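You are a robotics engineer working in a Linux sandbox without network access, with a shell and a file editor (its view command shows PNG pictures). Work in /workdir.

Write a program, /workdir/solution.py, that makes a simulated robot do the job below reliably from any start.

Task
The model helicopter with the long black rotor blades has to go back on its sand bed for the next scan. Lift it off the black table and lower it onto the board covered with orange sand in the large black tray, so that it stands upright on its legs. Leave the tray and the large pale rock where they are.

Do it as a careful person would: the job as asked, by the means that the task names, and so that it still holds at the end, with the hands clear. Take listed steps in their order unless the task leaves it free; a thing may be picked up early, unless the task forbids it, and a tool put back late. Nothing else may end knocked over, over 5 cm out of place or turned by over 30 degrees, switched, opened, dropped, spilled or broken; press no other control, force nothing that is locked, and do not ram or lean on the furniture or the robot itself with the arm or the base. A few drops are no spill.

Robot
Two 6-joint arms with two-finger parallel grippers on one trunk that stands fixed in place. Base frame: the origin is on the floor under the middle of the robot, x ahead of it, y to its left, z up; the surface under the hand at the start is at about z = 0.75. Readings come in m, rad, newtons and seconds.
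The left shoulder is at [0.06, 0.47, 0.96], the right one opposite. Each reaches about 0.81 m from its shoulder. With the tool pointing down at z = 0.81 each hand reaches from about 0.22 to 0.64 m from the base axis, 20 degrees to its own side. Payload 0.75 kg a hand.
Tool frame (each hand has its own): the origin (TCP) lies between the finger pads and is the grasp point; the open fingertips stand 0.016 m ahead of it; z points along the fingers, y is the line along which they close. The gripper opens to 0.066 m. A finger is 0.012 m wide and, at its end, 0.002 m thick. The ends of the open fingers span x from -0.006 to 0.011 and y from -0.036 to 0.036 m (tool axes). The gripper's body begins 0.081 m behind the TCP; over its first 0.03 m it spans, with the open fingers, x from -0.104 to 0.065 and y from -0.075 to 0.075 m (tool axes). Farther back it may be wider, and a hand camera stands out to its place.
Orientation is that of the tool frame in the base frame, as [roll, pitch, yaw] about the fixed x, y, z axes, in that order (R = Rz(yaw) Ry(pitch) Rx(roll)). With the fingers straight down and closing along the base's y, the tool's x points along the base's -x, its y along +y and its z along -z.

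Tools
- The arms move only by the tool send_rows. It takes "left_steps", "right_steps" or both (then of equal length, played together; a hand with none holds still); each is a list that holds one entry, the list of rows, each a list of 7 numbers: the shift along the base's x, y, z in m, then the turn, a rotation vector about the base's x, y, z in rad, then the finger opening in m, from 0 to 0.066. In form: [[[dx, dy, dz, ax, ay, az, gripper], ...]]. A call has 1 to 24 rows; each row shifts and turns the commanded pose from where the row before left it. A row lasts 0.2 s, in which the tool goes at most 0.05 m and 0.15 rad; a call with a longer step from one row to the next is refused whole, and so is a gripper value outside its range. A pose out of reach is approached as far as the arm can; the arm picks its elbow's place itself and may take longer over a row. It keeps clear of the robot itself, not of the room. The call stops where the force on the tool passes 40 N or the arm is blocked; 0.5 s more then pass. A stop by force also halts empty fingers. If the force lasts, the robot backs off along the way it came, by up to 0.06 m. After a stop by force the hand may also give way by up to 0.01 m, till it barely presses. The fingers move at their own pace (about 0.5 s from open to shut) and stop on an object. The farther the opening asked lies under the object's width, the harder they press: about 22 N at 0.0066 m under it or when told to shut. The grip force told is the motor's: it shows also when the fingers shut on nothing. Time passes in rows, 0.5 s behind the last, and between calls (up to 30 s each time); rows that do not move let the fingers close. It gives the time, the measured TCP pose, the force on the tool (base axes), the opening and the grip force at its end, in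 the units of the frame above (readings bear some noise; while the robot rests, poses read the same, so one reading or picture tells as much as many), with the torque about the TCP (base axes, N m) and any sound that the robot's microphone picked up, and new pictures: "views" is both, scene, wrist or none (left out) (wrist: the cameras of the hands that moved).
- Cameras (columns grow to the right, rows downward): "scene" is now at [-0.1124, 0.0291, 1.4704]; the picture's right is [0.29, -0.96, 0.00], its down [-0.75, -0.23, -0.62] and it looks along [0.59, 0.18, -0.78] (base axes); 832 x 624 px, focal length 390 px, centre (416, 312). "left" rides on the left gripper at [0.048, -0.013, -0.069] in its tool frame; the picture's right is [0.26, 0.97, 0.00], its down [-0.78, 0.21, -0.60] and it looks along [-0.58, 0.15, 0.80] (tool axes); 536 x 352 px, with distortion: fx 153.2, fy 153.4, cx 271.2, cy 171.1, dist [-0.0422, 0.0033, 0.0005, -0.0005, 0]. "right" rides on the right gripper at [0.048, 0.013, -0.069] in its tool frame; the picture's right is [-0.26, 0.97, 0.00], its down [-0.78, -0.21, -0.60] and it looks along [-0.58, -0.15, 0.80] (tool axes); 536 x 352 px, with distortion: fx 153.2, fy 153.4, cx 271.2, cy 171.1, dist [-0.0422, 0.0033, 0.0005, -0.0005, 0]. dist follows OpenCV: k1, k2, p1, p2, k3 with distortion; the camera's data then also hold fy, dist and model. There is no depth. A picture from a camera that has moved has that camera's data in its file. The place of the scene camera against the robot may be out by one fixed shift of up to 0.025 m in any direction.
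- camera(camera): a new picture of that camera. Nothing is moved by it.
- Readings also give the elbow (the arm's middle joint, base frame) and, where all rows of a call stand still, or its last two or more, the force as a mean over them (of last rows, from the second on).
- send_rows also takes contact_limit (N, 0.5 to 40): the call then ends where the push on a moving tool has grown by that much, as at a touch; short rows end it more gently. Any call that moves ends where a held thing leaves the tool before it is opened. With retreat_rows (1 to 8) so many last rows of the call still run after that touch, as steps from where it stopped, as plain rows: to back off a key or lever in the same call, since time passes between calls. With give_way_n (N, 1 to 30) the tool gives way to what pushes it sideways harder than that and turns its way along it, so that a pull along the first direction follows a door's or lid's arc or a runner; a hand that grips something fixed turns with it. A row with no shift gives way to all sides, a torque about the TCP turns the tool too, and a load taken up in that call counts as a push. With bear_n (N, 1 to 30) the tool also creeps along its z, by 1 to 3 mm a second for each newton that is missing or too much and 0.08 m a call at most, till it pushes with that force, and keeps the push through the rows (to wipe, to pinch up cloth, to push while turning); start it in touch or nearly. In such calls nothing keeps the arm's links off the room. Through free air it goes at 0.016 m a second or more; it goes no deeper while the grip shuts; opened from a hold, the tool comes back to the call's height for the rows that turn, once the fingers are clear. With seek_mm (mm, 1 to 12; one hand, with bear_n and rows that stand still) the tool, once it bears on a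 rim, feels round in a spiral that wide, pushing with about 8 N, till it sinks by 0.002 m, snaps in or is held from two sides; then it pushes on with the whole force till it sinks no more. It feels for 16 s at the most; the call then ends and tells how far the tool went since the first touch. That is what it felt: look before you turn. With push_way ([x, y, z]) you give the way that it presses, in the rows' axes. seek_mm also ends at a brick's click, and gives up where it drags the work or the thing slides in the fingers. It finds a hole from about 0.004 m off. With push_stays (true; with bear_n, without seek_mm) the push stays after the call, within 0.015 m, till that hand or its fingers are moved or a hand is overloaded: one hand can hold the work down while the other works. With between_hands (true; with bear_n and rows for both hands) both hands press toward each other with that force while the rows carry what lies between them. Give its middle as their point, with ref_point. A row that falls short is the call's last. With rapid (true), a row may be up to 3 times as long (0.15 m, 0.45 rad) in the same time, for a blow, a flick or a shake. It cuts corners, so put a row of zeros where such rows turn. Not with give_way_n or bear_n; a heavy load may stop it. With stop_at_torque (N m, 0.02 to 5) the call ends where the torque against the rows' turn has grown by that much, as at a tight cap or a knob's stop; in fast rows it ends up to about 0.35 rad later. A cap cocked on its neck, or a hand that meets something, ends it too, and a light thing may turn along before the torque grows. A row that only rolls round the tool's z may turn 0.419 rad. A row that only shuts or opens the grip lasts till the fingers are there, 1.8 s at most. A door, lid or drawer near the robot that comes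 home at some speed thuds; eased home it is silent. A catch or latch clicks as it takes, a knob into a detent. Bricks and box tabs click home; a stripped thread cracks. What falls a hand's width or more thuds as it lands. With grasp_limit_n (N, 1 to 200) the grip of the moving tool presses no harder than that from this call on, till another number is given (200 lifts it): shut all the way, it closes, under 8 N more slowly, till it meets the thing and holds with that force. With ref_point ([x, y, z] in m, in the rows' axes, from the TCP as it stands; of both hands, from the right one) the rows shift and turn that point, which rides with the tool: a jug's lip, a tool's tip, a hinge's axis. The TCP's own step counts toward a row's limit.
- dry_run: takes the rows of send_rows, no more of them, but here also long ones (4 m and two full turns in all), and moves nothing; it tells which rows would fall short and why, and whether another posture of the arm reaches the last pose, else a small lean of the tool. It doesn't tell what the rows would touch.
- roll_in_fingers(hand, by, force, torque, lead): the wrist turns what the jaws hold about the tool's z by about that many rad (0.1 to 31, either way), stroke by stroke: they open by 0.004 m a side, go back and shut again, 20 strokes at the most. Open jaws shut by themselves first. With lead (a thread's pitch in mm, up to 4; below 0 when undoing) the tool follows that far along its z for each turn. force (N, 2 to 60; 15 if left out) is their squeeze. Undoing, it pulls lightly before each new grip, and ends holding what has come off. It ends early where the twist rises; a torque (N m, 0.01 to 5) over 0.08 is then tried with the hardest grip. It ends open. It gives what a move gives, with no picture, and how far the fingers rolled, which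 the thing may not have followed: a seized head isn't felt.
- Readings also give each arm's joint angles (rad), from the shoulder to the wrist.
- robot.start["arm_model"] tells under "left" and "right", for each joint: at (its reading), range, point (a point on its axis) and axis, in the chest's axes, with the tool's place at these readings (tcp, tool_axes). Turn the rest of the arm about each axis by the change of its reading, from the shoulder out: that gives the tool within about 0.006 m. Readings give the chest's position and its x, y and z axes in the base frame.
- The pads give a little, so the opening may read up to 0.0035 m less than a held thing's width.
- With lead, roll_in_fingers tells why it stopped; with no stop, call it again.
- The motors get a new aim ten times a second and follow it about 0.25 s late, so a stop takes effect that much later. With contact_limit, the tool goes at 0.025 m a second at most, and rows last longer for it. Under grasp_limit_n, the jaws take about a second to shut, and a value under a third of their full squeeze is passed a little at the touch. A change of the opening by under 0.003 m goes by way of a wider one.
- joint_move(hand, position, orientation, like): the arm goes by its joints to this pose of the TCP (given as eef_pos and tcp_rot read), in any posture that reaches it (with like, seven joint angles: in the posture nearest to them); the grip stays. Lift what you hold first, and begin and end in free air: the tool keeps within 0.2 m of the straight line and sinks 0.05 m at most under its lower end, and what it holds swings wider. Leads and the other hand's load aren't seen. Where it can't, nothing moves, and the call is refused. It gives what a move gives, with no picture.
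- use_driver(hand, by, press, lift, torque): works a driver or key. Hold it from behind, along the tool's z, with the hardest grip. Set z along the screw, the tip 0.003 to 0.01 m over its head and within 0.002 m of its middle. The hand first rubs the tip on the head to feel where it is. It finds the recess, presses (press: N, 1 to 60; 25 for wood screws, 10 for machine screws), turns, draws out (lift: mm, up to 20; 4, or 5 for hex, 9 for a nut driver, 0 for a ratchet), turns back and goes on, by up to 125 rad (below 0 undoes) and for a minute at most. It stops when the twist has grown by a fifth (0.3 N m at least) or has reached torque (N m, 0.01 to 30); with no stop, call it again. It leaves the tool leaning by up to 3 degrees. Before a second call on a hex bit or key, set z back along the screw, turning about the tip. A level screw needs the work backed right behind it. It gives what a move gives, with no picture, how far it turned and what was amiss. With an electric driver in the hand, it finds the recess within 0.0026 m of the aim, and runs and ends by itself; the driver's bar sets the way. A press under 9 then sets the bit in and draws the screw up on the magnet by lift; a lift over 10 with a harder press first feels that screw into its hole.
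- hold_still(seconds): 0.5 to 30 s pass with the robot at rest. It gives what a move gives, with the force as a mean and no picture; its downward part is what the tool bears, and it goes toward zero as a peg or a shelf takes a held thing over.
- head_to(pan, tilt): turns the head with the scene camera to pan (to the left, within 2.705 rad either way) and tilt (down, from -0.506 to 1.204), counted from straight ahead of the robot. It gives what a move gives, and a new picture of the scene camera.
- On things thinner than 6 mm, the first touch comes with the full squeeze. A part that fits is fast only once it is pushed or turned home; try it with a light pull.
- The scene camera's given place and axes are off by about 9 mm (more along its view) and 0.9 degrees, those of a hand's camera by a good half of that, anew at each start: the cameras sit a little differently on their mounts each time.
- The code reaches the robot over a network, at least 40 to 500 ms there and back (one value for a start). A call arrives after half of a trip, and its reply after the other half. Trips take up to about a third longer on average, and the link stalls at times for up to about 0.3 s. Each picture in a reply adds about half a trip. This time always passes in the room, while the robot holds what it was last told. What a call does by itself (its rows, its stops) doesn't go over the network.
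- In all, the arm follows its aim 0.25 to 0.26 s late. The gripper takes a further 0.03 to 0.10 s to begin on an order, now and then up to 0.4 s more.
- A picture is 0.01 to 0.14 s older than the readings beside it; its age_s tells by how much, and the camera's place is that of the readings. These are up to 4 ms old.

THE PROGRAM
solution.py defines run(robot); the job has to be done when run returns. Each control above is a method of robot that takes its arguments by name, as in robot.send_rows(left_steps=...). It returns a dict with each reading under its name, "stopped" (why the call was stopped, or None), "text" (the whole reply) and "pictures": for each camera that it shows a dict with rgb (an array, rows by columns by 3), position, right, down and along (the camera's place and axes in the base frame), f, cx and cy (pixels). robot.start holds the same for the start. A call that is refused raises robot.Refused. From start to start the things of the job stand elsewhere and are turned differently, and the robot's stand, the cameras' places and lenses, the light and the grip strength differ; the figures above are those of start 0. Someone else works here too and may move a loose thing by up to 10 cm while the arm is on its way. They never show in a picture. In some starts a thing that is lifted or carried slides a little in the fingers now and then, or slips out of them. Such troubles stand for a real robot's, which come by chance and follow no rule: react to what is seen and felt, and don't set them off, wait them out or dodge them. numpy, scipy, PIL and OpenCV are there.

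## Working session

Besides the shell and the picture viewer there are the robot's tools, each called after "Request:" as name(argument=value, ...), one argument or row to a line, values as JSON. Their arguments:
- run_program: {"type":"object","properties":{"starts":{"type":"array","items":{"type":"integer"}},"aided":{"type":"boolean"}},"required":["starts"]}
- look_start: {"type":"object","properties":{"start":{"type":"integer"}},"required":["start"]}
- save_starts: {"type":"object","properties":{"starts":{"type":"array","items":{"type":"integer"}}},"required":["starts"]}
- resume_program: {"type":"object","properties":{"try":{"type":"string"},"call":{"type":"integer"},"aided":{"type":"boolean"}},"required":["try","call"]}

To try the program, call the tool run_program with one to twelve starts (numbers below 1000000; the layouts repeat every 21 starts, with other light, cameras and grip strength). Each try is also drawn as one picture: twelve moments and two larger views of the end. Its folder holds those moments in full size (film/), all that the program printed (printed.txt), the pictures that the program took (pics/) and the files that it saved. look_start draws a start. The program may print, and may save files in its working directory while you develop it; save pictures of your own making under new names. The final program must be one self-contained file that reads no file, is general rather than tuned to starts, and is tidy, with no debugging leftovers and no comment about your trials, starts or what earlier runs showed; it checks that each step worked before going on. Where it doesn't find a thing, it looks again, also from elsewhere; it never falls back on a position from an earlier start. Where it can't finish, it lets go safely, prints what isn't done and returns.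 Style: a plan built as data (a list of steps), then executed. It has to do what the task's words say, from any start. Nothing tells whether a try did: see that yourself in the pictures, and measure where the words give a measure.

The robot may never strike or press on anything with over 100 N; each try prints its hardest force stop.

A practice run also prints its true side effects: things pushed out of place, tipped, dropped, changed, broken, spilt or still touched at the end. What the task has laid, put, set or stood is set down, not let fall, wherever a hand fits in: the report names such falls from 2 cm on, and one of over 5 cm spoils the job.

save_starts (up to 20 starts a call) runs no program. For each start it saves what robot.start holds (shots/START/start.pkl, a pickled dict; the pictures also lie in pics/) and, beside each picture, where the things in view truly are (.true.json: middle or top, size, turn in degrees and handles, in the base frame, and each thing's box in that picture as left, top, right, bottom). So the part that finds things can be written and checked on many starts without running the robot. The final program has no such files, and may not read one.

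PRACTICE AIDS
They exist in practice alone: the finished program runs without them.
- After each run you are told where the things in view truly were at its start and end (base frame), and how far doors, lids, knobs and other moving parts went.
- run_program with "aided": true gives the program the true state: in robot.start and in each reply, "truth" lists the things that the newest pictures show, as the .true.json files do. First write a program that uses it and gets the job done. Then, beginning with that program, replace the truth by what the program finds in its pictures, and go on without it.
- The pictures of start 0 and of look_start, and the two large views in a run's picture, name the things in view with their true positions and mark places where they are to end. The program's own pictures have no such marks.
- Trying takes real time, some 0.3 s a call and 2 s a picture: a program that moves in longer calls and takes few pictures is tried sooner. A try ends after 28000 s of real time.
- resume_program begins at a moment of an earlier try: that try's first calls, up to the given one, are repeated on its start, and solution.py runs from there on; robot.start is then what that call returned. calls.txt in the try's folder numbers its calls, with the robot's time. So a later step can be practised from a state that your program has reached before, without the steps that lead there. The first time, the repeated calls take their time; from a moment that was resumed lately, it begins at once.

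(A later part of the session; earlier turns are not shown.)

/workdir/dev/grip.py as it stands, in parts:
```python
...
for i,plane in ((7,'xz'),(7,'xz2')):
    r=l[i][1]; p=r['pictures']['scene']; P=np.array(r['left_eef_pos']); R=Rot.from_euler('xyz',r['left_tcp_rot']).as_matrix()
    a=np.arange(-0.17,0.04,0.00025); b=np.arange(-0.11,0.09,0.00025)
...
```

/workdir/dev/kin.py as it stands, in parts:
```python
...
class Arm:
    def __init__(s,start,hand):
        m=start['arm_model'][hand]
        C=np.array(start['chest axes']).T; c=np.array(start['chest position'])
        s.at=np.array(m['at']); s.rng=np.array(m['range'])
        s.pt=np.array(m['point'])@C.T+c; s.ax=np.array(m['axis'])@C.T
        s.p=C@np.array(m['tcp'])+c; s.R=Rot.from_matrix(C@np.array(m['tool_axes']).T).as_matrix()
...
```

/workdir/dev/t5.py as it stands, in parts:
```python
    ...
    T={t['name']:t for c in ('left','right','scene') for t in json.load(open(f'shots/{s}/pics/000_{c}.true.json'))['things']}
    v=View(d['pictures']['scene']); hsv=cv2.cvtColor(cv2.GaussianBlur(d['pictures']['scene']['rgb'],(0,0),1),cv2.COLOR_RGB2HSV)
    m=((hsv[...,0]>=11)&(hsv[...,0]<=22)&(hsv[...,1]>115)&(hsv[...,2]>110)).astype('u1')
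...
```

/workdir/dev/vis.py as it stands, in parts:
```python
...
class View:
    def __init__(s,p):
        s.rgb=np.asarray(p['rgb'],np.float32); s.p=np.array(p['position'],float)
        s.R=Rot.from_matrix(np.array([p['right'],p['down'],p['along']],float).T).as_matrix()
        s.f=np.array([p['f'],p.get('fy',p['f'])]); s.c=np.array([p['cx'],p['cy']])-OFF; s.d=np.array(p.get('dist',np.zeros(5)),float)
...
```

```bash
cd /workdir; cat > dev/main.py <<'E'
"""Put the model helicopter back on its sand bed.

The tiled panel on top of the helicopter tells its whole pose in any camera.
The left hand comes in level through a gap between the rotor blades, pinches
that panel next to the mast, carries the helicopter low over the tray, squares
its legs to the board and sets it down by touch.
"""
from collections import namedtuple

import cv2
import numpy as np
from scipy import ndimage
from scipy.spatial.transform import Rotation

# The things (m, rad). The helicopter's frame lies on the ground amid its feet.
TABLE_Z = 0.75
SAND_Z = TABLE_Z + 0.017
SAND_SIZE = np.array([0.47, 0.344])
FOOT_SPAN = 0.263
PANEL_CENTRE = np.array([0.0119, 0.0142, 0.2253])
MAST_LEAN = np.radians(8.0) * np.array([-0.766, 0.643, 0.0])
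TILE = 0.022
TILE_ROWS = ("RODROG", "DRODGO", "ODGGDR", "ROGGOD", "DGODRO", "GDRODR")
TILE_RGB = {"R": (170, 96, 76), "D": (143, 89, 77), "O": (177, 113, 80), "G": (73, 72, 72)}
JOINT_RGB = (98, 80, 76)
BLADE_GAPS = np.radians([10.0, 100.0, 190.0, 280.0])

# The hand's places, as distances from the mast and heights over the panel.
HOLD_RADIUS = 0.042
CLEAR_RADIUS = 0.112
FAR_LOOK = (0.11, 0.16)
NEAR_LOOK = (0.09, 0.10)
OPENING = 0.044
CARRY_HEIGHT = 0.075
HOVER_HEIGHT = 0.04

HEAD_POSES = ((0.2, 0.85), (0.55, 0.85), (-0.15, 0.85), (0.2, 1.1))
PARK = {"left": (0.30, 0.56, 1.20), "right": (0.28, -0.52, 1.15)}
FINGERS_DOWN = np.diag([-1.0, 1.0, -1.0])
ATTEMPTS = 6


class Setback(Exception):
    """A step's check failed."""


# ---------------------------------------------------------------- poses

def pose(position=(0, 0, 0), rotation=np.eye(3)):
    out = np.eye(4)
    out[:3, :3], out[:3, 3] = rotation, position
    return out


def turn(vector):
    return Rotation.from_rotvec(vector).as_matrix()


def turn_between(a, b):
    """The rotation vector that takes pose a's axes to pose b's."""
    return Rotation.from_matrix(b[:3, :3] @ a[:3, :3].T).as_rotvec()


def shifted(frame, by):
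    return pose(by) @ frame


def raised(frame, by):
    return shifted(frame, (0, 0, by))


def between(a, b, share):
    return pose(a[:3, 3] + share * (b[:3, 3] - a[:3, 3]), turn(share * turn_between(a, b)) @ a[:3, :3])


def gap(a, b):
    """Distance and angle between two poses."""
    return np.linalg.norm(a[:3, 3] - b[:3, 3]), np.linalg.norm(turn_between(a, b))


def wrap(angle, period=2 * np.pi):
    return (angle + period / 2) % period - period / 2


PANEL_ON_FEET = pose(PANEL_CENTRE, turn(MAST_LEAN))


def standing_panel(x, y, z, yaw):
    """The panel of a helicopter that stands upright at this place."""
    return pose((x, y, z), turn((0, 0, yaw))) @ PANEL_ON_FEET


def stance(panel):
    """The middle between the feet, the yaw and the tilt that go with a panel's pose."""
    feet = panel @ np.linalg.inv(PANEL_ON_FEET)
    yaw = np.arctan2(feet[1, 0] - feet[0, 1], feet[0, 0] + feet[1, 1])
    return feet[:3, 3], yaw, np.arccos(min(feet[2, 2], 1.0))


def hand_at(panel, azimuth, radius, height=0.0):
    """The tool pointing at the mast, with one finger over the panel's plane and one under it."""
    out, up = np.array([np.cos(azimuth), np.sin(azimuth), 0.0]), np.array([0.0, 0.0, 1.0])
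    return panel @ pose(radius * out + height * up, np.c_[np.cross(out, up), up, -out])


# ---------------------------------------------------------------- seeing

class View:
    """A picture with its camera; shift corrects the camera's place."""

    def __init__(self, picture, shift=0.0):
        self.rgb = np.asarray(picture["rgb"], np.float32)
        self.position = np.array(picture["position"], float) + shift
        self.axes = np.array([picture["right"], picture["down"], picture["along"]], float).T
        self.focal = np.array([picture["f"], picture.get("fy", picture["f"])], float)
        self.centre = np.array([picture["cx"], picture["cy"]], float) - 0.5
        self.dist = np.array(picture.get("dist", np.zeros(5)), float)

    def project(self, points):
        local = (points - self.position) @ self.axes
        x, y = np.moveaxis(np.clip(local[..., :2] / np.maximum(local[..., 2:], 1e-3), -2.8, 2.8), -1, 0)
        k1, k2, p1, p2, k3 = self.dist
        r = x * x + y * y
        radial = 1 + r * (k1 + r * (k2 + r * k3))
        bent = np.stack([x * radial + 2 * p1 * x * y + p2 * (r + 2 * x * x),
                         y * radial + 2 * p2 * x * y + p1 * (r + 2 * y * y)], -1)
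        return bent * self.focal + self.centre

    def sample(self, points, image=None):
        """The colours seen at points of the room (black outside the picture)."""
        pixels = self.project(points).astype(np.float32)
        grid = pixels if pixels.ndim == 3 else pixels[None]
        colours = cv2.remap(self.rgb if image is None else image, grid, None, cv2.INTER_LINEAR)
        return colours if pixels.ndim == 3 else colours[0]


def level_grid(centre, reach, step):
    line = np.arange(-reach, reach + step / 2, step)
    x, y = np.meshgrid(line, line, indexing="ij")
    return np.stack([x, y, 0 * x], -1) + centre


def redness(colours):
    return colours[..., 0] - colours[..., 2]


def panel_model():
    """The tiles' middles and colours, and a fine picture of the panel with each point's place."""
    colours = np.array([[TILE_RGB[tile] for tile in row] for row in TILE_ROWS], np.float32)
    u, v = np.meshgrid(np.arange(6) - 2.5, 2.5 - np.arange(6))
    middles = np.stack([u, v, 0 * u], -1) * TILE
    middles[2:4, 2:4] *= 1.3  # beside the hub
    fine = (np.arange(160) - 79.5) / 24
    u, v = np.meshgrid(fine, -fine)
    texture = colours[np.clip(3 - v, 0, 5).astype(int), np.clip(3 + u, 0, 5).astype(int)]
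    outmost = np.maximum(abs(u), abs(v))
    texture[(abs(wrap(u, 1)) < 0.04) | (abs(wrap(v, 1)) < 0.04) | (outmost > 3)] = JOINT_RGB
    used = (outmost < 3.05) & (np.hypot(u, v) > 0.75)
    used[::2], used[:, ::2] = False, False
    return middles.reshape(-1, 3), colours.reshape(-1, 3), texture, used, np.c_[u[used], v[used], 0 * u[used]] * TILE


TILE_MIDDLES, TILE_COLOURS, TEXTURE, TEXTURE_USED, TEXTURE_POINTS = panel_model()


def likeness(seen, model, floor):
    """Correlation along the last axis; contrast under the floor counts little."""
    seen, model = seen - seen.mean(-1, keepdims=True), model - model.mean()
    return seen @ model / (np.linalg.norm(model) + 1e-6) / (np.linalg.norm(seen, axis=-1) + floor)


def panel_guesses(view, centres, rotations, count):
    """The most panel-like of the poses given by a grid of centres and a list of rotations."""
    image = cv2.GaussianBlur(view.rgb, (0, 0), 1.0)
    found = []
    for grid in centres:
        colours = view.sample(grid, image)
        reddish = (redness(colours) > 0.1 * colours.sum(-1) + 3) & (colours[..., 0] > colours[..., 1])
        width = int(5 * TILE / np.linalg.norm(grid[1, 0] - grid[0, 0]))
        places = grid[ndimage.uniform_filter(reddish.astype(float), width) > 0.3][:30000]
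        for rotation in rotations if len(places) else ():
            tiles = view.sample(places[:, None] + TILE_MIDDLES @ rotation.T, image)
            score = (likeness(redness(tiles), redness(TILE_COLOURS), 20)
                     + likeness(tiles[..., 1], TILE_COLOURS[:, 1], 20))
            found.append((score.max(), pose(places[score.argmax()], rotation)))
    return [guess for _, guess in sorted(found, key=lambda item: -item[0])[:count]]


def fit_panel(view, panel):
    """Refine a panel's pose by matching its pattern to the picture, from coarse to fine."""
    centre, rotation = panel[:3, 3].copy(), panel[:3, :3].copy()
    tile_px = TILE * view.focal[0] / np.linalg.norm(centre - view.position)
    weight = np.ones(len(TEXTURE_POINTS))
    for blur in (0.25, 0.14, 0.07):
        model = cv2.GaussianBlur(TEXTURE, (0, 0), 24 * np.hypot(blur, 0.9 / tile_px))[TEXTURE_USED]
        image = cv2.GaussianBlur(view.rgb, (0, 0), max(0.8 * blur * tile_px, 0.5))
        shading = np.c_[model[:, :2], np.ones(len(model)), TEXTURE_POINTS[:, :2]]
        for _ in range(10):
            arms = TEXTURE_POINTS @ rotation.T
            nudges = np.array([0.001 * axis + 0 * arms for axis in np.eye(3)]
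                              + [0.015 * np.cross(axis, arms) for axis in np.eye(3)])
            seen = view.sample(centre + arms, image)
            slope = (view.sample(centre + arms + nudges, image) - view.sample(centre + arms - nudges, image)) / 2
            basis = np.linalg.qr(shading * weight[:, None])[0]
            slope = slope * weight[:, None]
            slope = (slope - basis @ (basis.T @ slope)).reshape(6, -1)
            miss = seen - shading @ np.linalg.lstsq(shading * weight[:, None], seen * weight[:, None], rcond=None)[0]
            step = -np.linalg.solve(slope @ slope.T + np.eye(6), slope @ (miss * weight[:, None]).ravel())
            step = np.clip(1.5 * step, -6, 6)
            centre, rotation = centre + 0.001 * step[:3], turn(0.015 * step[3:]) @ rotation
            size = np.linalg.norm(miss, axis=1)
            weight = 1 / np.sqrt(1 + (size / (1.5 * np.median(size) + 1)) ** 4)
    return pose(centre, rotation)


def panel_quality(view, panel):
    """How well the tiles in sight agree with the pattern: 0 for no panel, up to 1."""
    spots = np.array([(u, v, 0) for u in (-1, 0, 1) for v in (-1, 0, 1)]) * 0.2 * TILE
    tiles = view.sample((TILE_MIDDLES[:, None] + spots) @ panel[:3, :3].T + panel[:3, 3])
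    coloured = redness(TILE_COLOURS) > 30
    level = np.percentile(redness(tiles)[coloured], 70)
    in_sight = coloured & (redness(tiles).min(1) > 0.45 * level)
    tiles = tiles.mean(1)
    if level < 20 or in_sight.sum() < 14 or (redness(tiles)[~coloured] > 0.5 * level).any():
        return 0.0
    return min(likeness(tiles[in_sight, k], TILE_COLOURS[in_sight, k], 1) for k in (0, 1))


def best_panel(view, guesses):
    for guess in guesses:
        panel = fit_panel(view, guess)
        if panel_quality(view, panel) > 0.6:
            return panel
    return None


def search_panel(view):
    """The panel of a helicopter that stands anywhere on the table or the tray, or None."""
    centres = [level_grid((0.55, 0.15, TABLE_Z + PANEL_CENTRE[2] + lift), 0.6, 0.007) for lift in (-0.015, 0.025)]
    rotations = [standing_panel(0, 0, 0, yaw)[:3, :3] for yaw in np.radians(np.arange(0, 360, 7.5))]
    return best_panel(view, panel_guesses(view, centres, rotations, 8))


def panel_near(view, expected, reach=0.09):
    """The panel about where it is expected, or None."""
    centres = [level_grid(expected[:3, 3] + (0, 0, lift), reach, 0.005) for lift in (-0.025, 0, 0.025)]
    rotations = [turn((0, 0, yaw)) @ expected[:3, :3] for yaw in np.radians([-14, -7, 0, 7, 14])]
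    return best_panel(view, panel_guesses(view, centres, rotations, 5))


Bed = namedtuple("Bed", "centre yaw")


def find_sand(view):
    """The middle of the sand and the direction of its long side, or None."""
    grid = level_grid((0.6, 0.0, SAND_Z), 0.6, 0.003)
    hue, saturation, value = cv2.split(cv2.cvtColor(view.sample(grid) / 255, cv2.COLOR_RGB2HSV))
    sand = ndimage.binary_opening((hue > 23) & (hue < 46) & (saturation > 0.48) & (value > 0.4), iterations=3)
    labels, count = ndimage.label(ndimage.binary_dilation(sand, iterations=12))
    if not count:
        return None
    points = grid[sand & (labels == 1 + np.bincount(labels[sand], minlength=count + 1)[1:].argmax())]
    centre, size, angle = cv2.minAreaRect((1000 * points[:, :2]).astype(np.float32))
    excess = np.sort(size)[::-1] / 1000 - SAND_SIZE
    if not (-0.05 < excess[0] < 0.06 and -0.02 < excess[1] < 0.045):
        return None
    return Bed(np.array(centre) / 1000, wrap(np.radians(angle + 90 * (size[0] < size[1])), np.pi))


def margin_on(bed, panel):
    """How far inside the sand's edge the outermost foot is."""
    middle, yaw, _ = stance(panel)
    offset = (turn((0, 0, -bed.yaw)) @ np.r_[middle[:2] - bed.centre, 0])[:2]
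    span = FOOT_SPAN * (abs(np.cos(yaw - bed.yaw)) + abs(np.sin(yaw - bed.yaw)))
    return ((SAND_SIZE - span) / 2 - abs(offset)).min()


# ---------------------------------------------------------------- reaching

class Arm:
    """Closed-form joint angles of the left arm, whose last three axes meet in the wrist."""

    def __init__(self, start):
        model = start["arm_model"]["left"]
        points = np.array(model["point"])
        upper, fore = points[3] - points[1], points[5] - points[3]
        self.shoulder = np.array(start["chest position"]) + points[1] @ np.array(start["chest axes"])
        self.upper, self.fore = np.linalg.norm(upper), np.linalg.norm(fore)
        self.hand = np.linalg.norm(model["tcp"] - points[5])
        self.kink = model["at"][3] - np.arccos(upper @ fore / self.upper / self.fore)
        self.limits = np.array(model["range"])

    def wrist(self, tool):
        return tool[:3, 3] - self.hand * tool[:3, 2] - self.shoulder

    def joints(self, tool, bend):
        """The seven angles with the wrist bent this way (+1 or -1), or None out of reach."""
        wrist = self.wrist(tool)
        cosine = (wrist @ wrist - self.upper ** 2 - self.fore ** 2) / (2 * self.upper * self.fore)
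        if abs(cosine) >= 1:
            return None
        elbow, heading = np.arccos(cosine), np.arctan2(wrist[1], wrist[0])
        lean = (np.arctan2(np.hypot(*wrist[:2]), wrist[2])
                - np.arctan2(self.fore * np.sin(elbow), self.upper + self.fore * cosine))
        rest = (turn((0, 0, heading)) @ turn((0, lean + elbow, 0))).T @ tool[:3, :3]
        roll = np.arctan2(bend * rest[1, 2], bend * rest[0, 2])
        spin = np.arctan2(bend * rest[2, 1], -bend * rest[2, 0])
        pitch = bend * np.arccos(np.clip(rest[2, 2], -1, 1))
        return np.array([-heading, lean - self.kink, 0.0, elbow + self.kink, -roll, pitch, -spin])

    def strain(self, path, bend):
        """How near a path of tool poses comes to the arm's limits; infinite where it can't be followed."""
        worst, last = 0.0, None
        for tool in path:
            joints = self.joints(tool, bend)
            if joints is None or (last is not None and abs(joints - last).max() > 1.2):
                return np.inf
            wrist = self.wrist(tool)
            room = np.r_[np.delete(np.minimum(joints - self.limits[:, 0], self.limits[:, 1] - joints), 2) / 0.3,
                         (abs(joints[5]) - 0.1) / 0.3,
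                         (np.hypot(*wrist[:2]) - 0.13) / 0.1,
                         (self.upper + self.fore - 0.005 - np.linalg.norm(wrist)) / 0.025].min()
            if room <= 0.1:
                return np.inf
            worst, last = max(worst, 1 / min(room, 1.0) - 1), joints
        return worst


Hold = namedtuple("Hold", "azimuth bend swing offset skew")


def panel_on_bed(bed, yaw, hold):
    """The panel's pose with the helicopter on the sand, at the square yaw nearest to the given one."""
    x, y = bed.centre + hold.offset * np.array([np.cos(bed.yaw), np.sin(bed.yaw)])
    return standing_panel(x, y, SAND_Z, yaw + wrap(bed.yaw - yaw, np.pi / 2) + hold.skew)


def carry_path(start, goal, count):
    """Panel poses at carrying height from over the start to over the goal."""
    height = TABLE_Z + PANEL_CENTRE[2] + CARRY_HEIGHT
    start, goal = (raised(end, max(height - end[2, 3], HOVER_HEIGHT)) for end in (start, goal))
    return [between(start, goal, share) for share in np.linspace(0, 1, count)]


def choose_hold(arm, panel, bed):
    """The side to take the panel from and the spot on the sand that suit the arm best, or None."""
    yaw = stance(panel)[1]
    best, lowest = None, np.inf
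    options = [(abs(aside) / 10 + abs(offset) / 0.02 + abs(skew) / 4, aside, offset, skew)
               for aside in range(-15, 16, 5) for offset in (0, -0.02, -0.04, -0.06) for skew in (0, 3, 6)]
    for price, aside, offset, skew in sorted(options):
        for azimuth in BLADE_GAPS + np.radians(aside) if price < lowest else ():
            for bend in (-1, 1):
                pick = [hand_at(panel, azimuth, *place) for place in
                        (FAR_LOOK, NEAR_LOOK, (CLEAR_RADIUS, 0.0), (HOLD_RADIUS, 0.0))]
                if np.isinf(arm.strain(pick, bend)):
                    continue
                for swing in np.radians([-180, -90, 0, 90, 180]) + wrap(bed.yaw - yaw, np.pi / 2):
                    hold = Hold(azimuth, bend, swing, offset, np.radians(skew))
                    goal = panel_on_bed(bed, yaw + swing, hold)
                    if abs(swing) > 2.9 or arm.joints(hand_at(goal, azimuth, HOLD_RADIUS), bend) is None:
                        continue
                    path = pick + [hand_at(on_way, azimuth, HOLD_RADIUS) for on_way in carry_path(panel, goal, 10)]
                    path += [hand_at(goal, azimuth, radius) for radius in (HOLD_RADIUS, CLEAR_RADIUS)]
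                    cost = price + 2 * arm.strain(path, bend) + 0.3 * abs(swing)
                    if cost < lowest:
                        best, lowest = hold, cost
    return best


# ---------------------------------------------------------------- the job

class Job:
    """The robot, what is known so far, and the steps."""

    def __init__(self, robot):
        self.robot, self.now, self.arm = robot, robot.start, Arm(robot.start)
        self.opening = {"left": OPENING, "right": OPENING}
        self.camera_shift = np.zeros(3)
        self.bed = self.panel = self.hold = self.goal = self.in_hand = None
        self.engaged = False

    # Moving

    def tool(self, hand="left"):
        return pose(self.now[hand + "_eef_pos"], Rotation.from_euler("xyz", self.now[hand + "_tcp_rot"]).as_matrix())

    def send(self, rows, hand="left", **options):
        rows = [[*map(float, row), self.opening[hand]] for row in rows]
        self.now = self.robot.send_rows(**{hand + "_steps": [rows]}, **options)
        return self.now["stopped"]

    def move(self, goal, hand="left", speed=0.15, pivot=np.eye(4)):
        """Go to a tool pose, easing in and out; the pivot (in the tool's frame) goes straight."""
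        start, end = self.tool(hand) @ pivot, goal @ pivot
        distance, angle = gap(start, end)
        seconds = max(distance / speed, angle / (3 * speed))
        legs = int(seconds / 4.4) + 1
        for leg in range(legs):
            shares = (leg + (1 - np.cos(np.linspace(0, np.pi, int(5 * seconds / legs) + 3))) / 2) / legs
            path = [between(start, end, share) @ np.linalg.inv(pivot) for share in shares]
            stopped = self.send([np.r_[b[:3, 3] - a[:3, 3], turn_between(a, b)] for a, b in zip(path, path[1:])], hand)
            if stopped:
                raise Setback(f"the {hand} hand was stopped: {stopped}")

    def reach(self, goal, **how):
        """Move, then make up for what the soft joints fell short."""
        for _ in range(4):
            self.move(goal, **how)
            distance, angle = gap(self.tool(), goal)
            if distance < 0.004 and angle < 0.025:
                return
        if distance > 0.015 or angle > 0.08:
            raise Setback("the hand does not get to its place")

    def change_posture(self, goal, joints):
        self.now = self.robot.joint_move(hand="left", position=goal[:3, 3].tolist(), like=joints.tolist(),
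                                         orientation=Rotation.from_matrix(goal[:3, :3]).as_euler("xyz").tolist())
        if self.now["stopped"]:
            raise Setback(f"the left arm was stopped: {self.now['stopped']}")

    def set_fingers(self, opening):
        self.opening["left"] = opening
        self.send(np.zeros((3, 6)))

    # Looking

    def view(self, camera):
        picture = self.robot.camera(camera=camera)["pictures"][camera]
        return View(picture, self.camera_shift if camera == "scene" else 0.0)

    def look_round(self, find, what):
        """Look from one head pose after another until find() gives something."""
        found = find(self.view("scene"))
        for pan, tilt in HEAD_POSES:
            if found is not None:
                return found
            self.now = self.robot.head_to(pan=pan, tilt=tilt)
            found = find(View(self.now["pictures"]["scene"], self.camera_shift))
        if found is None:
            raise Setback(f"{what} is not to be seen")
        return found

    def confirm(self, expected, tolerance, complaint):
        """The panel as the scene camera sees it, which must be where it is expected."""
        seen = self.look_round(lambda view: panel_near(view, expected), "the helicopter")
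        distance, angle = gap(seen, expected)
        if distance > tolerance or angle > 8 * tolerance:
            raise Setback(complaint)
        return seen

    def held_panel(self):
        return self.tool() @ self.in_hand

    # Steps

    def clear_view(self):
        for hand in ("right", "left"):
            park = pose(PARK[hand], FINGERS_DOWN)
            self.move(raised(self.tool(hand), max(park[2, 3] - self.tool(hand)[2, 3], 0)), hand, speed=0.12)
            if gap(self.tool(hand), park)[1] < 0.5:
                self.move(park, hand)
            else:
                self.change_posture(park, self.arm.joints(park, 1))
        self.now = self.robot.head_to(pan=HEAD_POSES[0][0], tilt=HEAD_POSES[0][1])

    def find_bed(self):
        self.bed = self.look_round(find_sand, "the sand bed")

    def find_helicopter(self):
        self.panel = self.look_round(search_panel, "the helicopter")

    def choose_side(self):
        self.hold = choose_hold(self.arm, self.panel, self.bed)
        if self.hold is None:
            raise Setback("no side of the helicopter is in reach")

    def line_up(self):
        """Measure the panel against the hand from above it, then sink level with it."""
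        azimuth = self.hold.azimuth
        above = hand_at(self.panel, azimuth, *FAR_LOOK)
        self.change_posture(raised(above, 0.05), self.arm.joints(raised(above, 0.05), self.hold.bend))
        for place in (FAR_LOOK, NEAR_LOOK):
            self.reach(hand_at(self.panel, azimuth, *place))
            seen = panel_near(self.view("left"), self.panel)
            if seen is None:
                raise Setback("the helicopter is not under the hand")
            self.panel = seen
        seen = self.confirm(self.panel, 0.08, "the helicopter was moved")
        self.camera_shift += self.panel[:3, 3] - seen[:3, 3]
        self.resting = shifted(seen, self.panel[:3, 3] - seen[:3, 3])
        self.move(hand_at(self.panel, azimuth, CLEAR_RADIUS, NEAR_LOOK[1]))
        self.engaged = True
        self.reach(hand_at(self.panel, azimuth, CLEAR_RADIUS), speed=0.07)
        self.view("left")
        self.confirm(self.resting, 0.012, "the helicopter was moved")

    def pinch(self):
        self.reach(hand_at(self.panel, self.hold.azimuth, HOLD_RADIUS), speed=0.04)
        self.view("left")
        self.confirm(self.resting, 0.012, "the helicopter was moved")
        self.set_fingers(0.0)
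        self.view("left")
        self.in_hand = np.linalg.inv(self.tool()) @ self.resting
        self.goal = panel_on_bed(self.bed, stance(self.panel)[1] + self.hold.swing, self.hold)

    def carry_to(self, panel, speed):
        self.move(panel @ np.linalg.inv(self.in_hand), speed=speed, pivot=self.in_hand)

    def lift(self):
        self.route = carry_path(self.resting, self.goal, 3)
        self.reach(self.route[0] @ np.linalg.inv(self.in_hand), speed=0.05)
        self.view("left")
        self.confirm(self.held_panel(), 0.03, "the helicopter did not come up with the hand")

    def carry(self):
        for panel in self.route[1:]:
            self.carry_to(panel, 0.08)
            self.view("left")
            self.confirm(self.held_panel(), 0.04, "the helicopter has shifted in the hand")

    def aim(self):
        """Level the helicopter and square it to the sand, seeing both in one picture."""
        for _ in range(5):
            seen = self.confirm(self.held_panel(), 0.04, "the helicopter has shifted in the hand")
            self.camera_shift += self.held_panel()[:3, 3] - seen[:3, 3]
            seen[:3, 3] = self.held_panel()[:3, 3]
            self.in_hand = np.linalg.inv(self.tool()) @ seen
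            self.find_bed()
            self.goal = panel_on_bed(self.bed, stance(seen)[1], self.hold)
            distance, angle = gap(seen, raised(self.goal, HOVER_HEIGHT))
            if distance < 0.007 and angle < 0.03:
                return
            self.carry_to(raised(self.goal, HOVER_HEIGHT), 0.05)
        if margin_on(self.bed, seen) < 0.01 or stance(seen)[2] > 0.07:
            raise Setback("the helicopter does not line up with the sand")

    def lower(self):
        self.carry_to(raised(self.goal, 0.02), 0.03)
        for _ in range(10):
            self.send([(0, 0, -0.002, 0, 0, 0)] * 2, views="wrist")

    def release(self):
        self.resting = self.held_panel()
        self.set_fingers(OPENING)
        self.in_hand = None

    def withdraw(self):
        self.move(self.tool() @ pose((0, 0, HOLD_RADIUS - CLEAR_RADIUS)), speed=0.04)
        self.move(raised(self.tool(), 0.15), speed=0.08)
        self.engaged = False

    def inspect(self):
        seen = self.confirm(self.resting, 0.03, "the helicopter does not stand where it was put")
        self.find_bed()
        margin, tilt = margin_on(self.bed, seen), stance(seen)[2]
        print(f"feet {1000 * margin:.0f} mm inside the sand's edge, tilt {np.degrees(tilt):.1f} degrees")


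PLAN = [
    ("move the hands out of the view", Job.clear_view),
    ("find the sand bed", Job.find_bed),
    ("find the helicopter", Job.find_helicopter),
    ("choose the side to take it from", Job.choose_side),
    ("line the hand up with its panel", Job.line_up),
    ("pinch the panel", Job.pinch),
    ("lift it off the table", Job.lift),
    ("carry it over the tray", Job.carry),
    ("level it over the sand", Job.aim),
    ("lower it onto the sand", Job.lower),
    ("let go", Job.release),
    ("draw the hand clear", Job.withdraw),
    ("check that it stands on the sand", Job.inspect),
]


def run(robot):
    job = Job(robot)
    for name, step in PLAN:
        print(name)
        step(job)
E
cat > dev/trace.py <<'E'


# ---- practice-only tracing
import pickle as _pk
_run = run
class _Spy:
    def __init__(s, r): s._r = r; s.log = []; s.start = r.start; s.Refused = r.Refused
    def __getattr__(s, n):
        f = getattr(s._r, n)
        def g(**kw):
            import sys
            fr = sys._getframe(1); names = []
            while fr and fr.f_code.co_name != 'run': names.append(fr.f_code.co_name); fr = fr.f_back
            rep = f(**kw); s.log.append((n, names[::-1], kw, dict(rep))); return rep
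        return g
def run(robot):
    spy = _Spy(robot)
    try: _run(spy)
    finally:
        for e in spy.log:
            e[3]['pictures'] = {c: {**p, 'rgb': cv2.imencode('.png', np.asarray(p['rgb']))[1]} for c, p in e[3].get('pictures', {}).items()}
        _pk.dump(({k: v for k, v in robot.start.items() if k != 'pictures'}, spy.log), open('log.pkl', 'wb'))
E
cat > dev/t6.py <<'E'
import sys,time; sys.path.insert(0,'dev')
from main import *
import pickle,json,os
np.set_printoptions(precision=3,suppress=True,linewidth=170)
st=pickle.load(open('shots/0/start.pkl','rb')); A=Arm(st)
print(A.joints(pose(st['left_eef_pos'],Rotation.from_euler('xyz',st['left_tcp_rot']).as_matrix()),1),st['left_joint angles'])
for s in sorted(int(x) for x in os.listdir('shots') if os.path.exists(f'shots/{x}/start.pkl')):
    d=pickle.load(open(f'shots/{s}/start.pkl','rb'))
    T={t['name']:t for c in ('left','right','scene') for t in json.load(open(f'shots/{s}/pics/000_{c}.true.json'))['things']}
    h=T['model helicopter']; P=standing_panel(*h['centre'][:2],0.75,np.radians(h['yaw']))
    t=time.time(); v=View(d['pictures']['scene']); p=search_panel(v); t1=time.time()-t
    b=find_sand(v); B=Bed(np.array(T['sandy wooden board']['top'][:2]),np.radians(-1))
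    t=time.time(); H=choose_hold(A,P,B); t2=time.time()-t
    print(s,'%.1f %.1f'%(t1,t2),None if p is None else ((p[:3,3]-P[:3,3])*1e3,np.degrees(turn_between(P,p)),round(float(panel_quality(v,p)),2)),None if b is None else ((b.centre-B.centre)*1e3,round(np.degrees(b.yaw),1)),H and [round(np.degrees(H.azimuth)),H.bend,round(np.degrees(H.swing)),H.offset,round(np.degrees(H.skew))])
E
python3 dev/t6.py | sed 's/array//g; s/np.float64//g'
```

```text
[ 0.864  0.068  0.     1.286 -0.     1.799  0.862] [0.864, 0.066, 0.0, 1.286, 0.0, 1.799, 0.862]
0 3.4 0.9 (([-39.07 ,  -7.21 ,   2.781]), ([0.866, 0.828, 0.186]), 0.9) (([-31.392,  -0.232]), (-0.6)) [205, 1, 41, -0.02, 0]
2 2.5 1.6 (([-15.984, -21.055,  12.869]), ([-0.78 ,  0.367, -1.033]), 0.72) (([  8.798, -20.468]), (-1.5)) [200, -1, -2, -0.04, 0]
4 6.3 1.0 None (([  2.068, -21.207]), (-1.0)) [200, -1, -59, -0.02, 0]
5 6.6 0.0 None (([29.5,  5.5]), (0.0)) [10, 1, -27, 0, 0]
6 6.3 0.5 None (([ 8.5, -8. ]), (0.0)) [200, -1, -23, 0, 0]
7 2.6 0.9 (([-23.288,   6.858,  -0.781]), ([-0.539,  0.203,  0.094]), 0.85) (([-3.983, 14.424]), (-0.7)) [-5, 1, -70, 0, 0]
8 3.0 0.9 (([ -6.56 , -32.588,   2.197]), ([ 0.661,  0.095, -0.284]), 0.7) (([  2.543, -23.938]), (-1.2)) [0, 1, -33, 0, 0]
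9 6.7 0.7 None (([ 0.5, -9.5]), (0.0)) [20, -1, -18, 0, 0]
10 3.7 0.7 (([-25.635, -34.481,  25.088]), ([0.105, 0.628, 0.181]), 0.87) (([  9.039, -29.425]), (-1.1)) [205, -1, -7, 0, 0]
11 2.6 0.2 (([ 13.895, -18.264,   5.027]), ([ 0.321,  0.123, -0.571]), 0.83) (([ 32.802, -12.089]), (-1.6)) [285, -1, -1, 0, 0]
12 2.5 0.0 (([-6.14 ,  2.807, 19.886]), ([ 0.251,  0.191, -0.229]), 0.78) (([ 7.5, 11.5]), (0.0)) [280, 1, -2, 0, 0]
13 2.7 0.6 (([-12.37 , -20.466,  17.303]), ([ 0.824, -0.53 , -0.655]), 0.62) (([ 9.179, -7.725]), (-0.9)) [295, 1, 22, 0, 0]
14 2.8 0.3 (([  1.653, -26.686,   6.297]), ([-1.272, -1.032,  0.433]), 0.9) (([ 33.257, -27.736]), (-0.8)) [105, 1, 18, 0, 0]
15 3.7 0.0 (([-32.999, -19.45 ,   1.4  ]), ([-4.349,  5.62 , -2.424]), 0.61) (([-15.526,  -3.445]), (-1.0)) [10, -1, -43, 0, 0]
17 7.8 0.0 None (([27.809,  0.137]), (-1.2)) [280, 1, 5, 0, 0]
18 3.4 0.0 (([  2.357,  10.013, -13.275]), ([0.21 , 0.197, 1.021]), 0.67) (([10., 17.]), (0.0)) [280, 1, -5, 0, 0]
19 2.4 1.7 (([-29.909,  -8.803,  18.742]), ([-0.143, -0.173, -1.111]), 0.83) (([-4.889, -2.435]), (-1.6)) [185, -1, -39, -0.02, 3]
```

```bash
cd /workdir; sed -i 's/panel_quality(view, panel) > 0.6/panel_quality(view, panel) > 0.4/' dev/main.py; cat dev/main.py dev/trace.py > solution.py
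cat > dev/show.py <<'E'
import sys,pickle,numpy as np
from scipy.spatial.transform import Rotation as Rot
np.set_printoptions(precision=3,suppress=True,linewidth=200)
st,log=pickle.load(open(sys.argv[1]+'/log.pkl','rb'))
a=int(sys.argv[2]) if len(sys.argv)>2 else 0; b=int(sys.argv[3]) if len(sys.argv)>3 else 999
for i,(n,names,kw,r) in enumerate(log,1):
    if not a<=i<=b: continue
    T={t['name']:t for t in r.get('truth',[])}
    h=T.get('model helicopter'); u=T.get('upper rotor'); l=T.get('lower rotor')
    tr='' if not h or not r.get('pictures') else f"H{h['centre']} y{h['yaw']:.0f} t{h['tilt']} f{h['foot_top_z'][0]} r{u and u['now']},{l and l['now']}"
    if 'left_eef_pos' not in r:
        if tr: print(i,names[0],'cam',kw.get('camera'),tr)
        continue
    if 'right_steps' in kw: continue
    nr=len(kw['left_steps'][0]) if 'left_steps' in kw else n
    print(i,names[0],nr,r['time_s'],r['stopped'] or '',r['left_eef_pos'],'F',r['left_ft_force'],'w',r['left_grip_width'],r['left_grip_force'],np.round(np.delete(r['left_joint angles'],2),2).tolist() if '-q' in sys.argv else '',tr,*[f'{k}={v}' for k,v in r.items() if 'sound' in k])
E
```

```text
(no output)
```

Request:
run_program(
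  starts=[2],
  aided=true,
)

```text
start 2: the program crashed; ended at 56 s after 37 calls; force stops 1, the hardest at 40 N; side effects: helicopter is still touched; picture: runs/004_start2/film.png
truly, at the start (base frame, m): model helicopter middle [0.489, 0.311, 0.869], turned -89.0 degrees; sandy wooden board top [0.607, -0.094, 0.767], turned -91.0 degrees; upper rotor middle [0.498, 0.304, 0.927], turned to 0.0 degrees (shut 0.0, open 360.0); lower rotor middle [0.494, 0.307, 0.897], turned to -0.0 degrees (shut 0.0, open 360.0); tape strip middle [0.329, 0.025, 0.75], turned -90.0 degrees; tape strip middle [0.413, 0.117, 0.75], turned 0.0 degrees; lens flap middle [0.349, -0.341, 0.9], turned to 170.0 degrees (shut 0.0, open 170.0)
truly, at the end (base frame, m): model helicopter middle [0.577, -0.103, 0.896], turned -91.0 degrees; upper rotor middle [0.586, -0.112, 0.954], turned to -8.7 degrees (shut 0.0, open 360.0); lower rotor middle [0.583, -0.108, 0.923], turned to 0.6 degrees (shut 0.0, open 360.0); rotor switch middle [0.603, -0.098, 0.896], slid to 0.0 (shut 0.0, open 0.012); wooden board middle [0.607, -0.094, 0.768], turned -91.0 degrees; black tray middle [0.607, -0.094, 0.772], turned -91.0 degrees; mode dial middle [0.33, -0.462, 0.844], turned to 0.0 degrees (shut 0.0, open 120.0); lens flap middle [0.349, -0.341, 0.9], turned to 170.0 degrees (shut 0.0, open 170.0); camera power switch middle [0.408, -0.46, 0.843], slid to 0.0 (shut 0.0, open 0.01); shutter button middle [0.4, -0.425, 0.839], slid to -0.0 (shut 0.0, open 0.002); tape strip middle [0.413, 0.117, 0.75], turned 0.0 degrees; tape strip middle [0.329, 0.025, 0.75], turned -90.0 degrees; battery lid middle [0.433, -0.43, 0.827], turned to -0.0 degrees (shut 0.0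, open 110.0); camera middle [0.376, -0.412, 0.804], turned -170.0 degrees; zoom ring middle [0.358, -0.39, 0.8], turned to 0.0 degrees (shut 0.0, open 70.0); battery lid latch middle [0.454, -0.419, 0.806], slid to 0.0 (shut 0.0, open 0.014)
truly, parts that move: upper rotor turns from 0 (shut) to 360 (open) degrees: 0 at the start, -8.8 to 0 on the way, -8.7 at the end; lower rotor turns from 0 (shut) to 360 (open) degrees: -0 at the start, -0.1 to 0.6 on the way, 0.6 at the end; lens flap turns from 0 (shut) to 170 (open) degrees: 170 at the start, 170 to 170 on the way, 170 at the end; mode dial turns from 0 (shut) to 120 (open) degrees: 0 at the start, 0 to 0 on the way, 0 at the end; camera power switch slides from 0 (shut) to 10 (open) mm: 0 at the start, 0 to 0 on the way, 0 at the end; shutter button slides from 0 (shut) to 2 (open) mm: -0 at the start, -0 to -0 on the way, -0 at the end; battery lid turns from 0 (shut) to 110 (open) degrees: -0 at the start, -0 to -0 on the way, -0 at the end; zoom ring turns from 0 (shut) to 70 (open) degrees: 0 at the start, 0 to 0 on the way, 0 at the end
move the hands out of the view
find the sand bed
find the helicopter
choose the side to take it from
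line the hand up with its panel
pinch the panel
lift it off the table
carry it over the tray
level it over the sand
Traceback (most recent call last):
  File "solution.py", line 599, in run
    try: _run(spy)
         ~~~~^^^^^
  File "solution.py", line 581, in run
    step(job)
    ~~~~^^^^^
  File "solution.py", line 534, in aim
    self.carry_to(raised(self.goal, HOVER_HEIGHT), 0.05)
    ~~~~~~~~~~~~~^^^^^^^^^^^^^^^^^^^^^^^^^^^^^^^^^^^^^^^
  File "solution.py", line 508, in carry_to
    self.move(panel @ np.linalg.inv(self.in_hand), speed=speed, pivot=self.in_hand)
    ~~~~~~~~~^^^^^^^^^^^^^^^^^^^^^^^^^^^^^^^^^^^^^^^^^^^^^^^^^^^^^^^^^^^^^^^^^^^^^^
  File "solution.py", line 404, in move
    raise Setback(f"the {hand} hand was stopped: {stopped}")
<run_path>.Setback: the left hand was stopped: stopped in row 5 (left hand): the force on the tool passed its limit at 40 N (the readings are from after the stop); the commanded pose is now the measured one
```

```bash
cd /workdir; python3 dev/show.py runs/004_start2 0 99 -q; ls runs/004_start2/pics/*left.png
```

```text
3 clear_view 8 7.5  [0.3979, 0.2679, 1.2021] F [-19.6, 11.4, -28.1] w 0.0437 0.0 [0.54, 0.3, 0.66, 0.0, 2.17, 0.54] 
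4 clear_view 12 10.5  [0.3016, 0.5645, 1.1992] F [11.0, 3.6, 10.1] w 0.0437 0.0 [-0.37, -0.21, 1.32, -0.0, 2.06, -0.37] 
5 clear_view head_to 11.6  [0.3012, 0.5652, 1.1992] F [9.4, 2.4, 6.2] w 0.0437 0.1 [-0.37, -0.21, 1.32, -0.0, 2.06, -0.38] H[0.489, 0.311, 0.869] y-89 t0 f0.75 r0.0,-0.0
6 find_bed cam scene H[0.489, 0.311, 0.869] y-89 t0 f0.75 r0.0,-0.0
7 find_helicopter cam scene H[0.489, 0.311, 0.869] y-89 t0 f0.75 r0.0,-0.0
8 line_up joint_move 23.1  [0.4581, 0.3653, 1.2047] F [-11.0, -5.5, -4.7] w 0.0437 0.0 [-0.23, -0.11, 1.79, -1.68, -1.36, 0.0] 
9 line_up 3 24.3  [0.4601, 0.3677, 1.1681] F [2.2, -0.7, 5.3] w 0.0437 0.1 [-0.24, -0.08, 1.9, -1.63, -1.36, -0.17] 
10 line_up 2 25.3  [0.4593, 0.3677, 1.162] F [1.4, -0.2, 5.1] w 0.0437 0.1 [-0.24, -0.07, 1.91, -1.63, -1.36, -0.17] 
11 line_up cam left H[0.489, 0.311, 0.869] y-89 t0 f0.75 r0.0,-0.0
12 line_up 4 27.5  [0.4514, 0.366, 1.0843] F [1.0, 1.1, 5.5] w 0.0437 0.0 [-0.24, 0.01, 2.07, -1.62, -1.37, -0.43] 
13 line_up cam left H[0.489, 0.311, 0.869] y-89 t0 f0.75 r0.0,-0.0
14 line_up cam scene H[0.489, 0.311, 0.869] y-89 t0 f0.75 r0.0,-0.0
15 line_up 2 30.3  [0.4468, 0.3836, 1.0838] F [-1.3, -2.3, 3.1] w 0.0437 0.1 [-0.3, 0.02, 2.07, -1.63, -1.43, -0.43] 
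16 line_up 9 32.7  [0.4345, 0.3953, 0.9857] F [2.1, 0.3, 5.0] w 0.0437 0.1 [-0.35, 0.23, 2.21, -1.62, -1.46, -0.78] 
17 line_up cam left H[0.489, 0.311, 0.869] y-89 t0 f0.75 r0.0,-0.0
18 line_up cam scene H[0.489, 0.311, 0.869] y-89 t0 f0.75 r0.0,-0.0
19 pinch 10 36.3  [0.4564, 0.3306, 0.9746] F [-11.7, 0.4, 3.6] w 0.0437 0.0 [-0.14, 0.26, 2.2, -1.46, -1.31, -0.8] 
20 pinch 2 37.2  [0.4609, 0.3293, 0.9761] F [-11.6, -0.2, 3.3] w 0.0437 0.0 [-0.13, 0.27, 2.18, -1.45, -1.31, -0.8] 
21 pinch cam left H[0.489, 0.311, 0.869] y-89 t0 f0.75 r-8.2,-0.0
22 pinch cam scene H[0.489, 0.311, 0.869] y-89 t0 f0.75 r-8.2,-0.0
23 pinch 3 39.7  [0.4634, 0.3289, 0.9817] F [-1.3, 2.2, 5.7] w 0.0028 29.0 [-0.13, 0.27, 2.17, -1.44, -1.31, -0.8] 
24 pinch cam left H[0.49, 0.311, 0.869] y-89 t0 f0.75 r-8.2,-0.1
25 lift 9 42.2  [0.4643, 0.3288, 1.0373] F [1.0, 1.3, -13.1] w 0.0028 28.7 [-0.13, 0.12, 2.11, -1.52, -1.28, -0.53] 
26 lift 4 43.6  [0.4639, 0.3289, 1.0583] F [1.5, -0.9, -11.9] w 0.0028 29.2 [-0.13, 0.08, 2.1, -1.52, -1.28, -0.52] 
27 lift cam left H[0.491, 0.311, 0.948] y-89 t0 f0.828 r-8.3,0.1
28 lift cam scene H[0.491, 0.311, 0.948] y-89 t0 f0.828 r-8.3,0.1
29 carry 15 48.1  [0.5118, 0.1221, 1.0697] F [-13.9, 8.5, -4.6] w 0.0028 29.1 [0.41, 0.3, 1.75, -1.25, -0.82, -0.53] 
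30 carry cam left H[0.543, 0.106, 0.958] y-90 t2 f0.832 r-8.3,0.1
31 carry cam scene H[0.543, 0.106, 0.958] y-90 t2 f0.832 r-8.3,0.1
32 carry 15 52.7  [0.5636, -0.0901, 1.0521] F [-19.5, 17.2, -1.2] w 0.0028 28.7 [0.72, 0.9, 0.74, -1.72, -0.47, 0.15] 
33 carry cam left H[0.592, -0.109, 0.943] y-90 t0 f0.823 r-8.8,0.5
34 carry cam scene H[0.592, -0.109, 0.943] y-90 t0 f0.823 r-8.8,0.5
35 aim cam scene H[0.592, -0.109, 0.943] y-90 t0 f0.823 r-8.8,0.5
36 aim cam scene H[0.592, -0.109, 0.944] y-90 t1 f0.823 r-8.8,0.5
37 aim 5 56.1 stopped in row 5 (left hand): the force on the tool passed its limit at 40 N (the readings are from after the stop); the commanded pose is now the measured one [0.5501, -0.0885, 1.0077] F [-17.0, 13.7, 0.4] w 0.0028 29.3 [0.73, 0.88, 0.9, -1.57, -0.46, -0.04] 
runs/004_start2/pics/000_left.png
runs/004_start2/pics/014_left.png
runs/004_start2/pics/016_left.png
runs/004_start2/pics/020_left.png
runs/004_start2/pics/024_left.png
runs/004_start2/pics/027_left.png
runs/004_start2/pics/031_left.png
runs/004_start2/pics/034_left.png
runs/004_start2/pics/037_left.png
```

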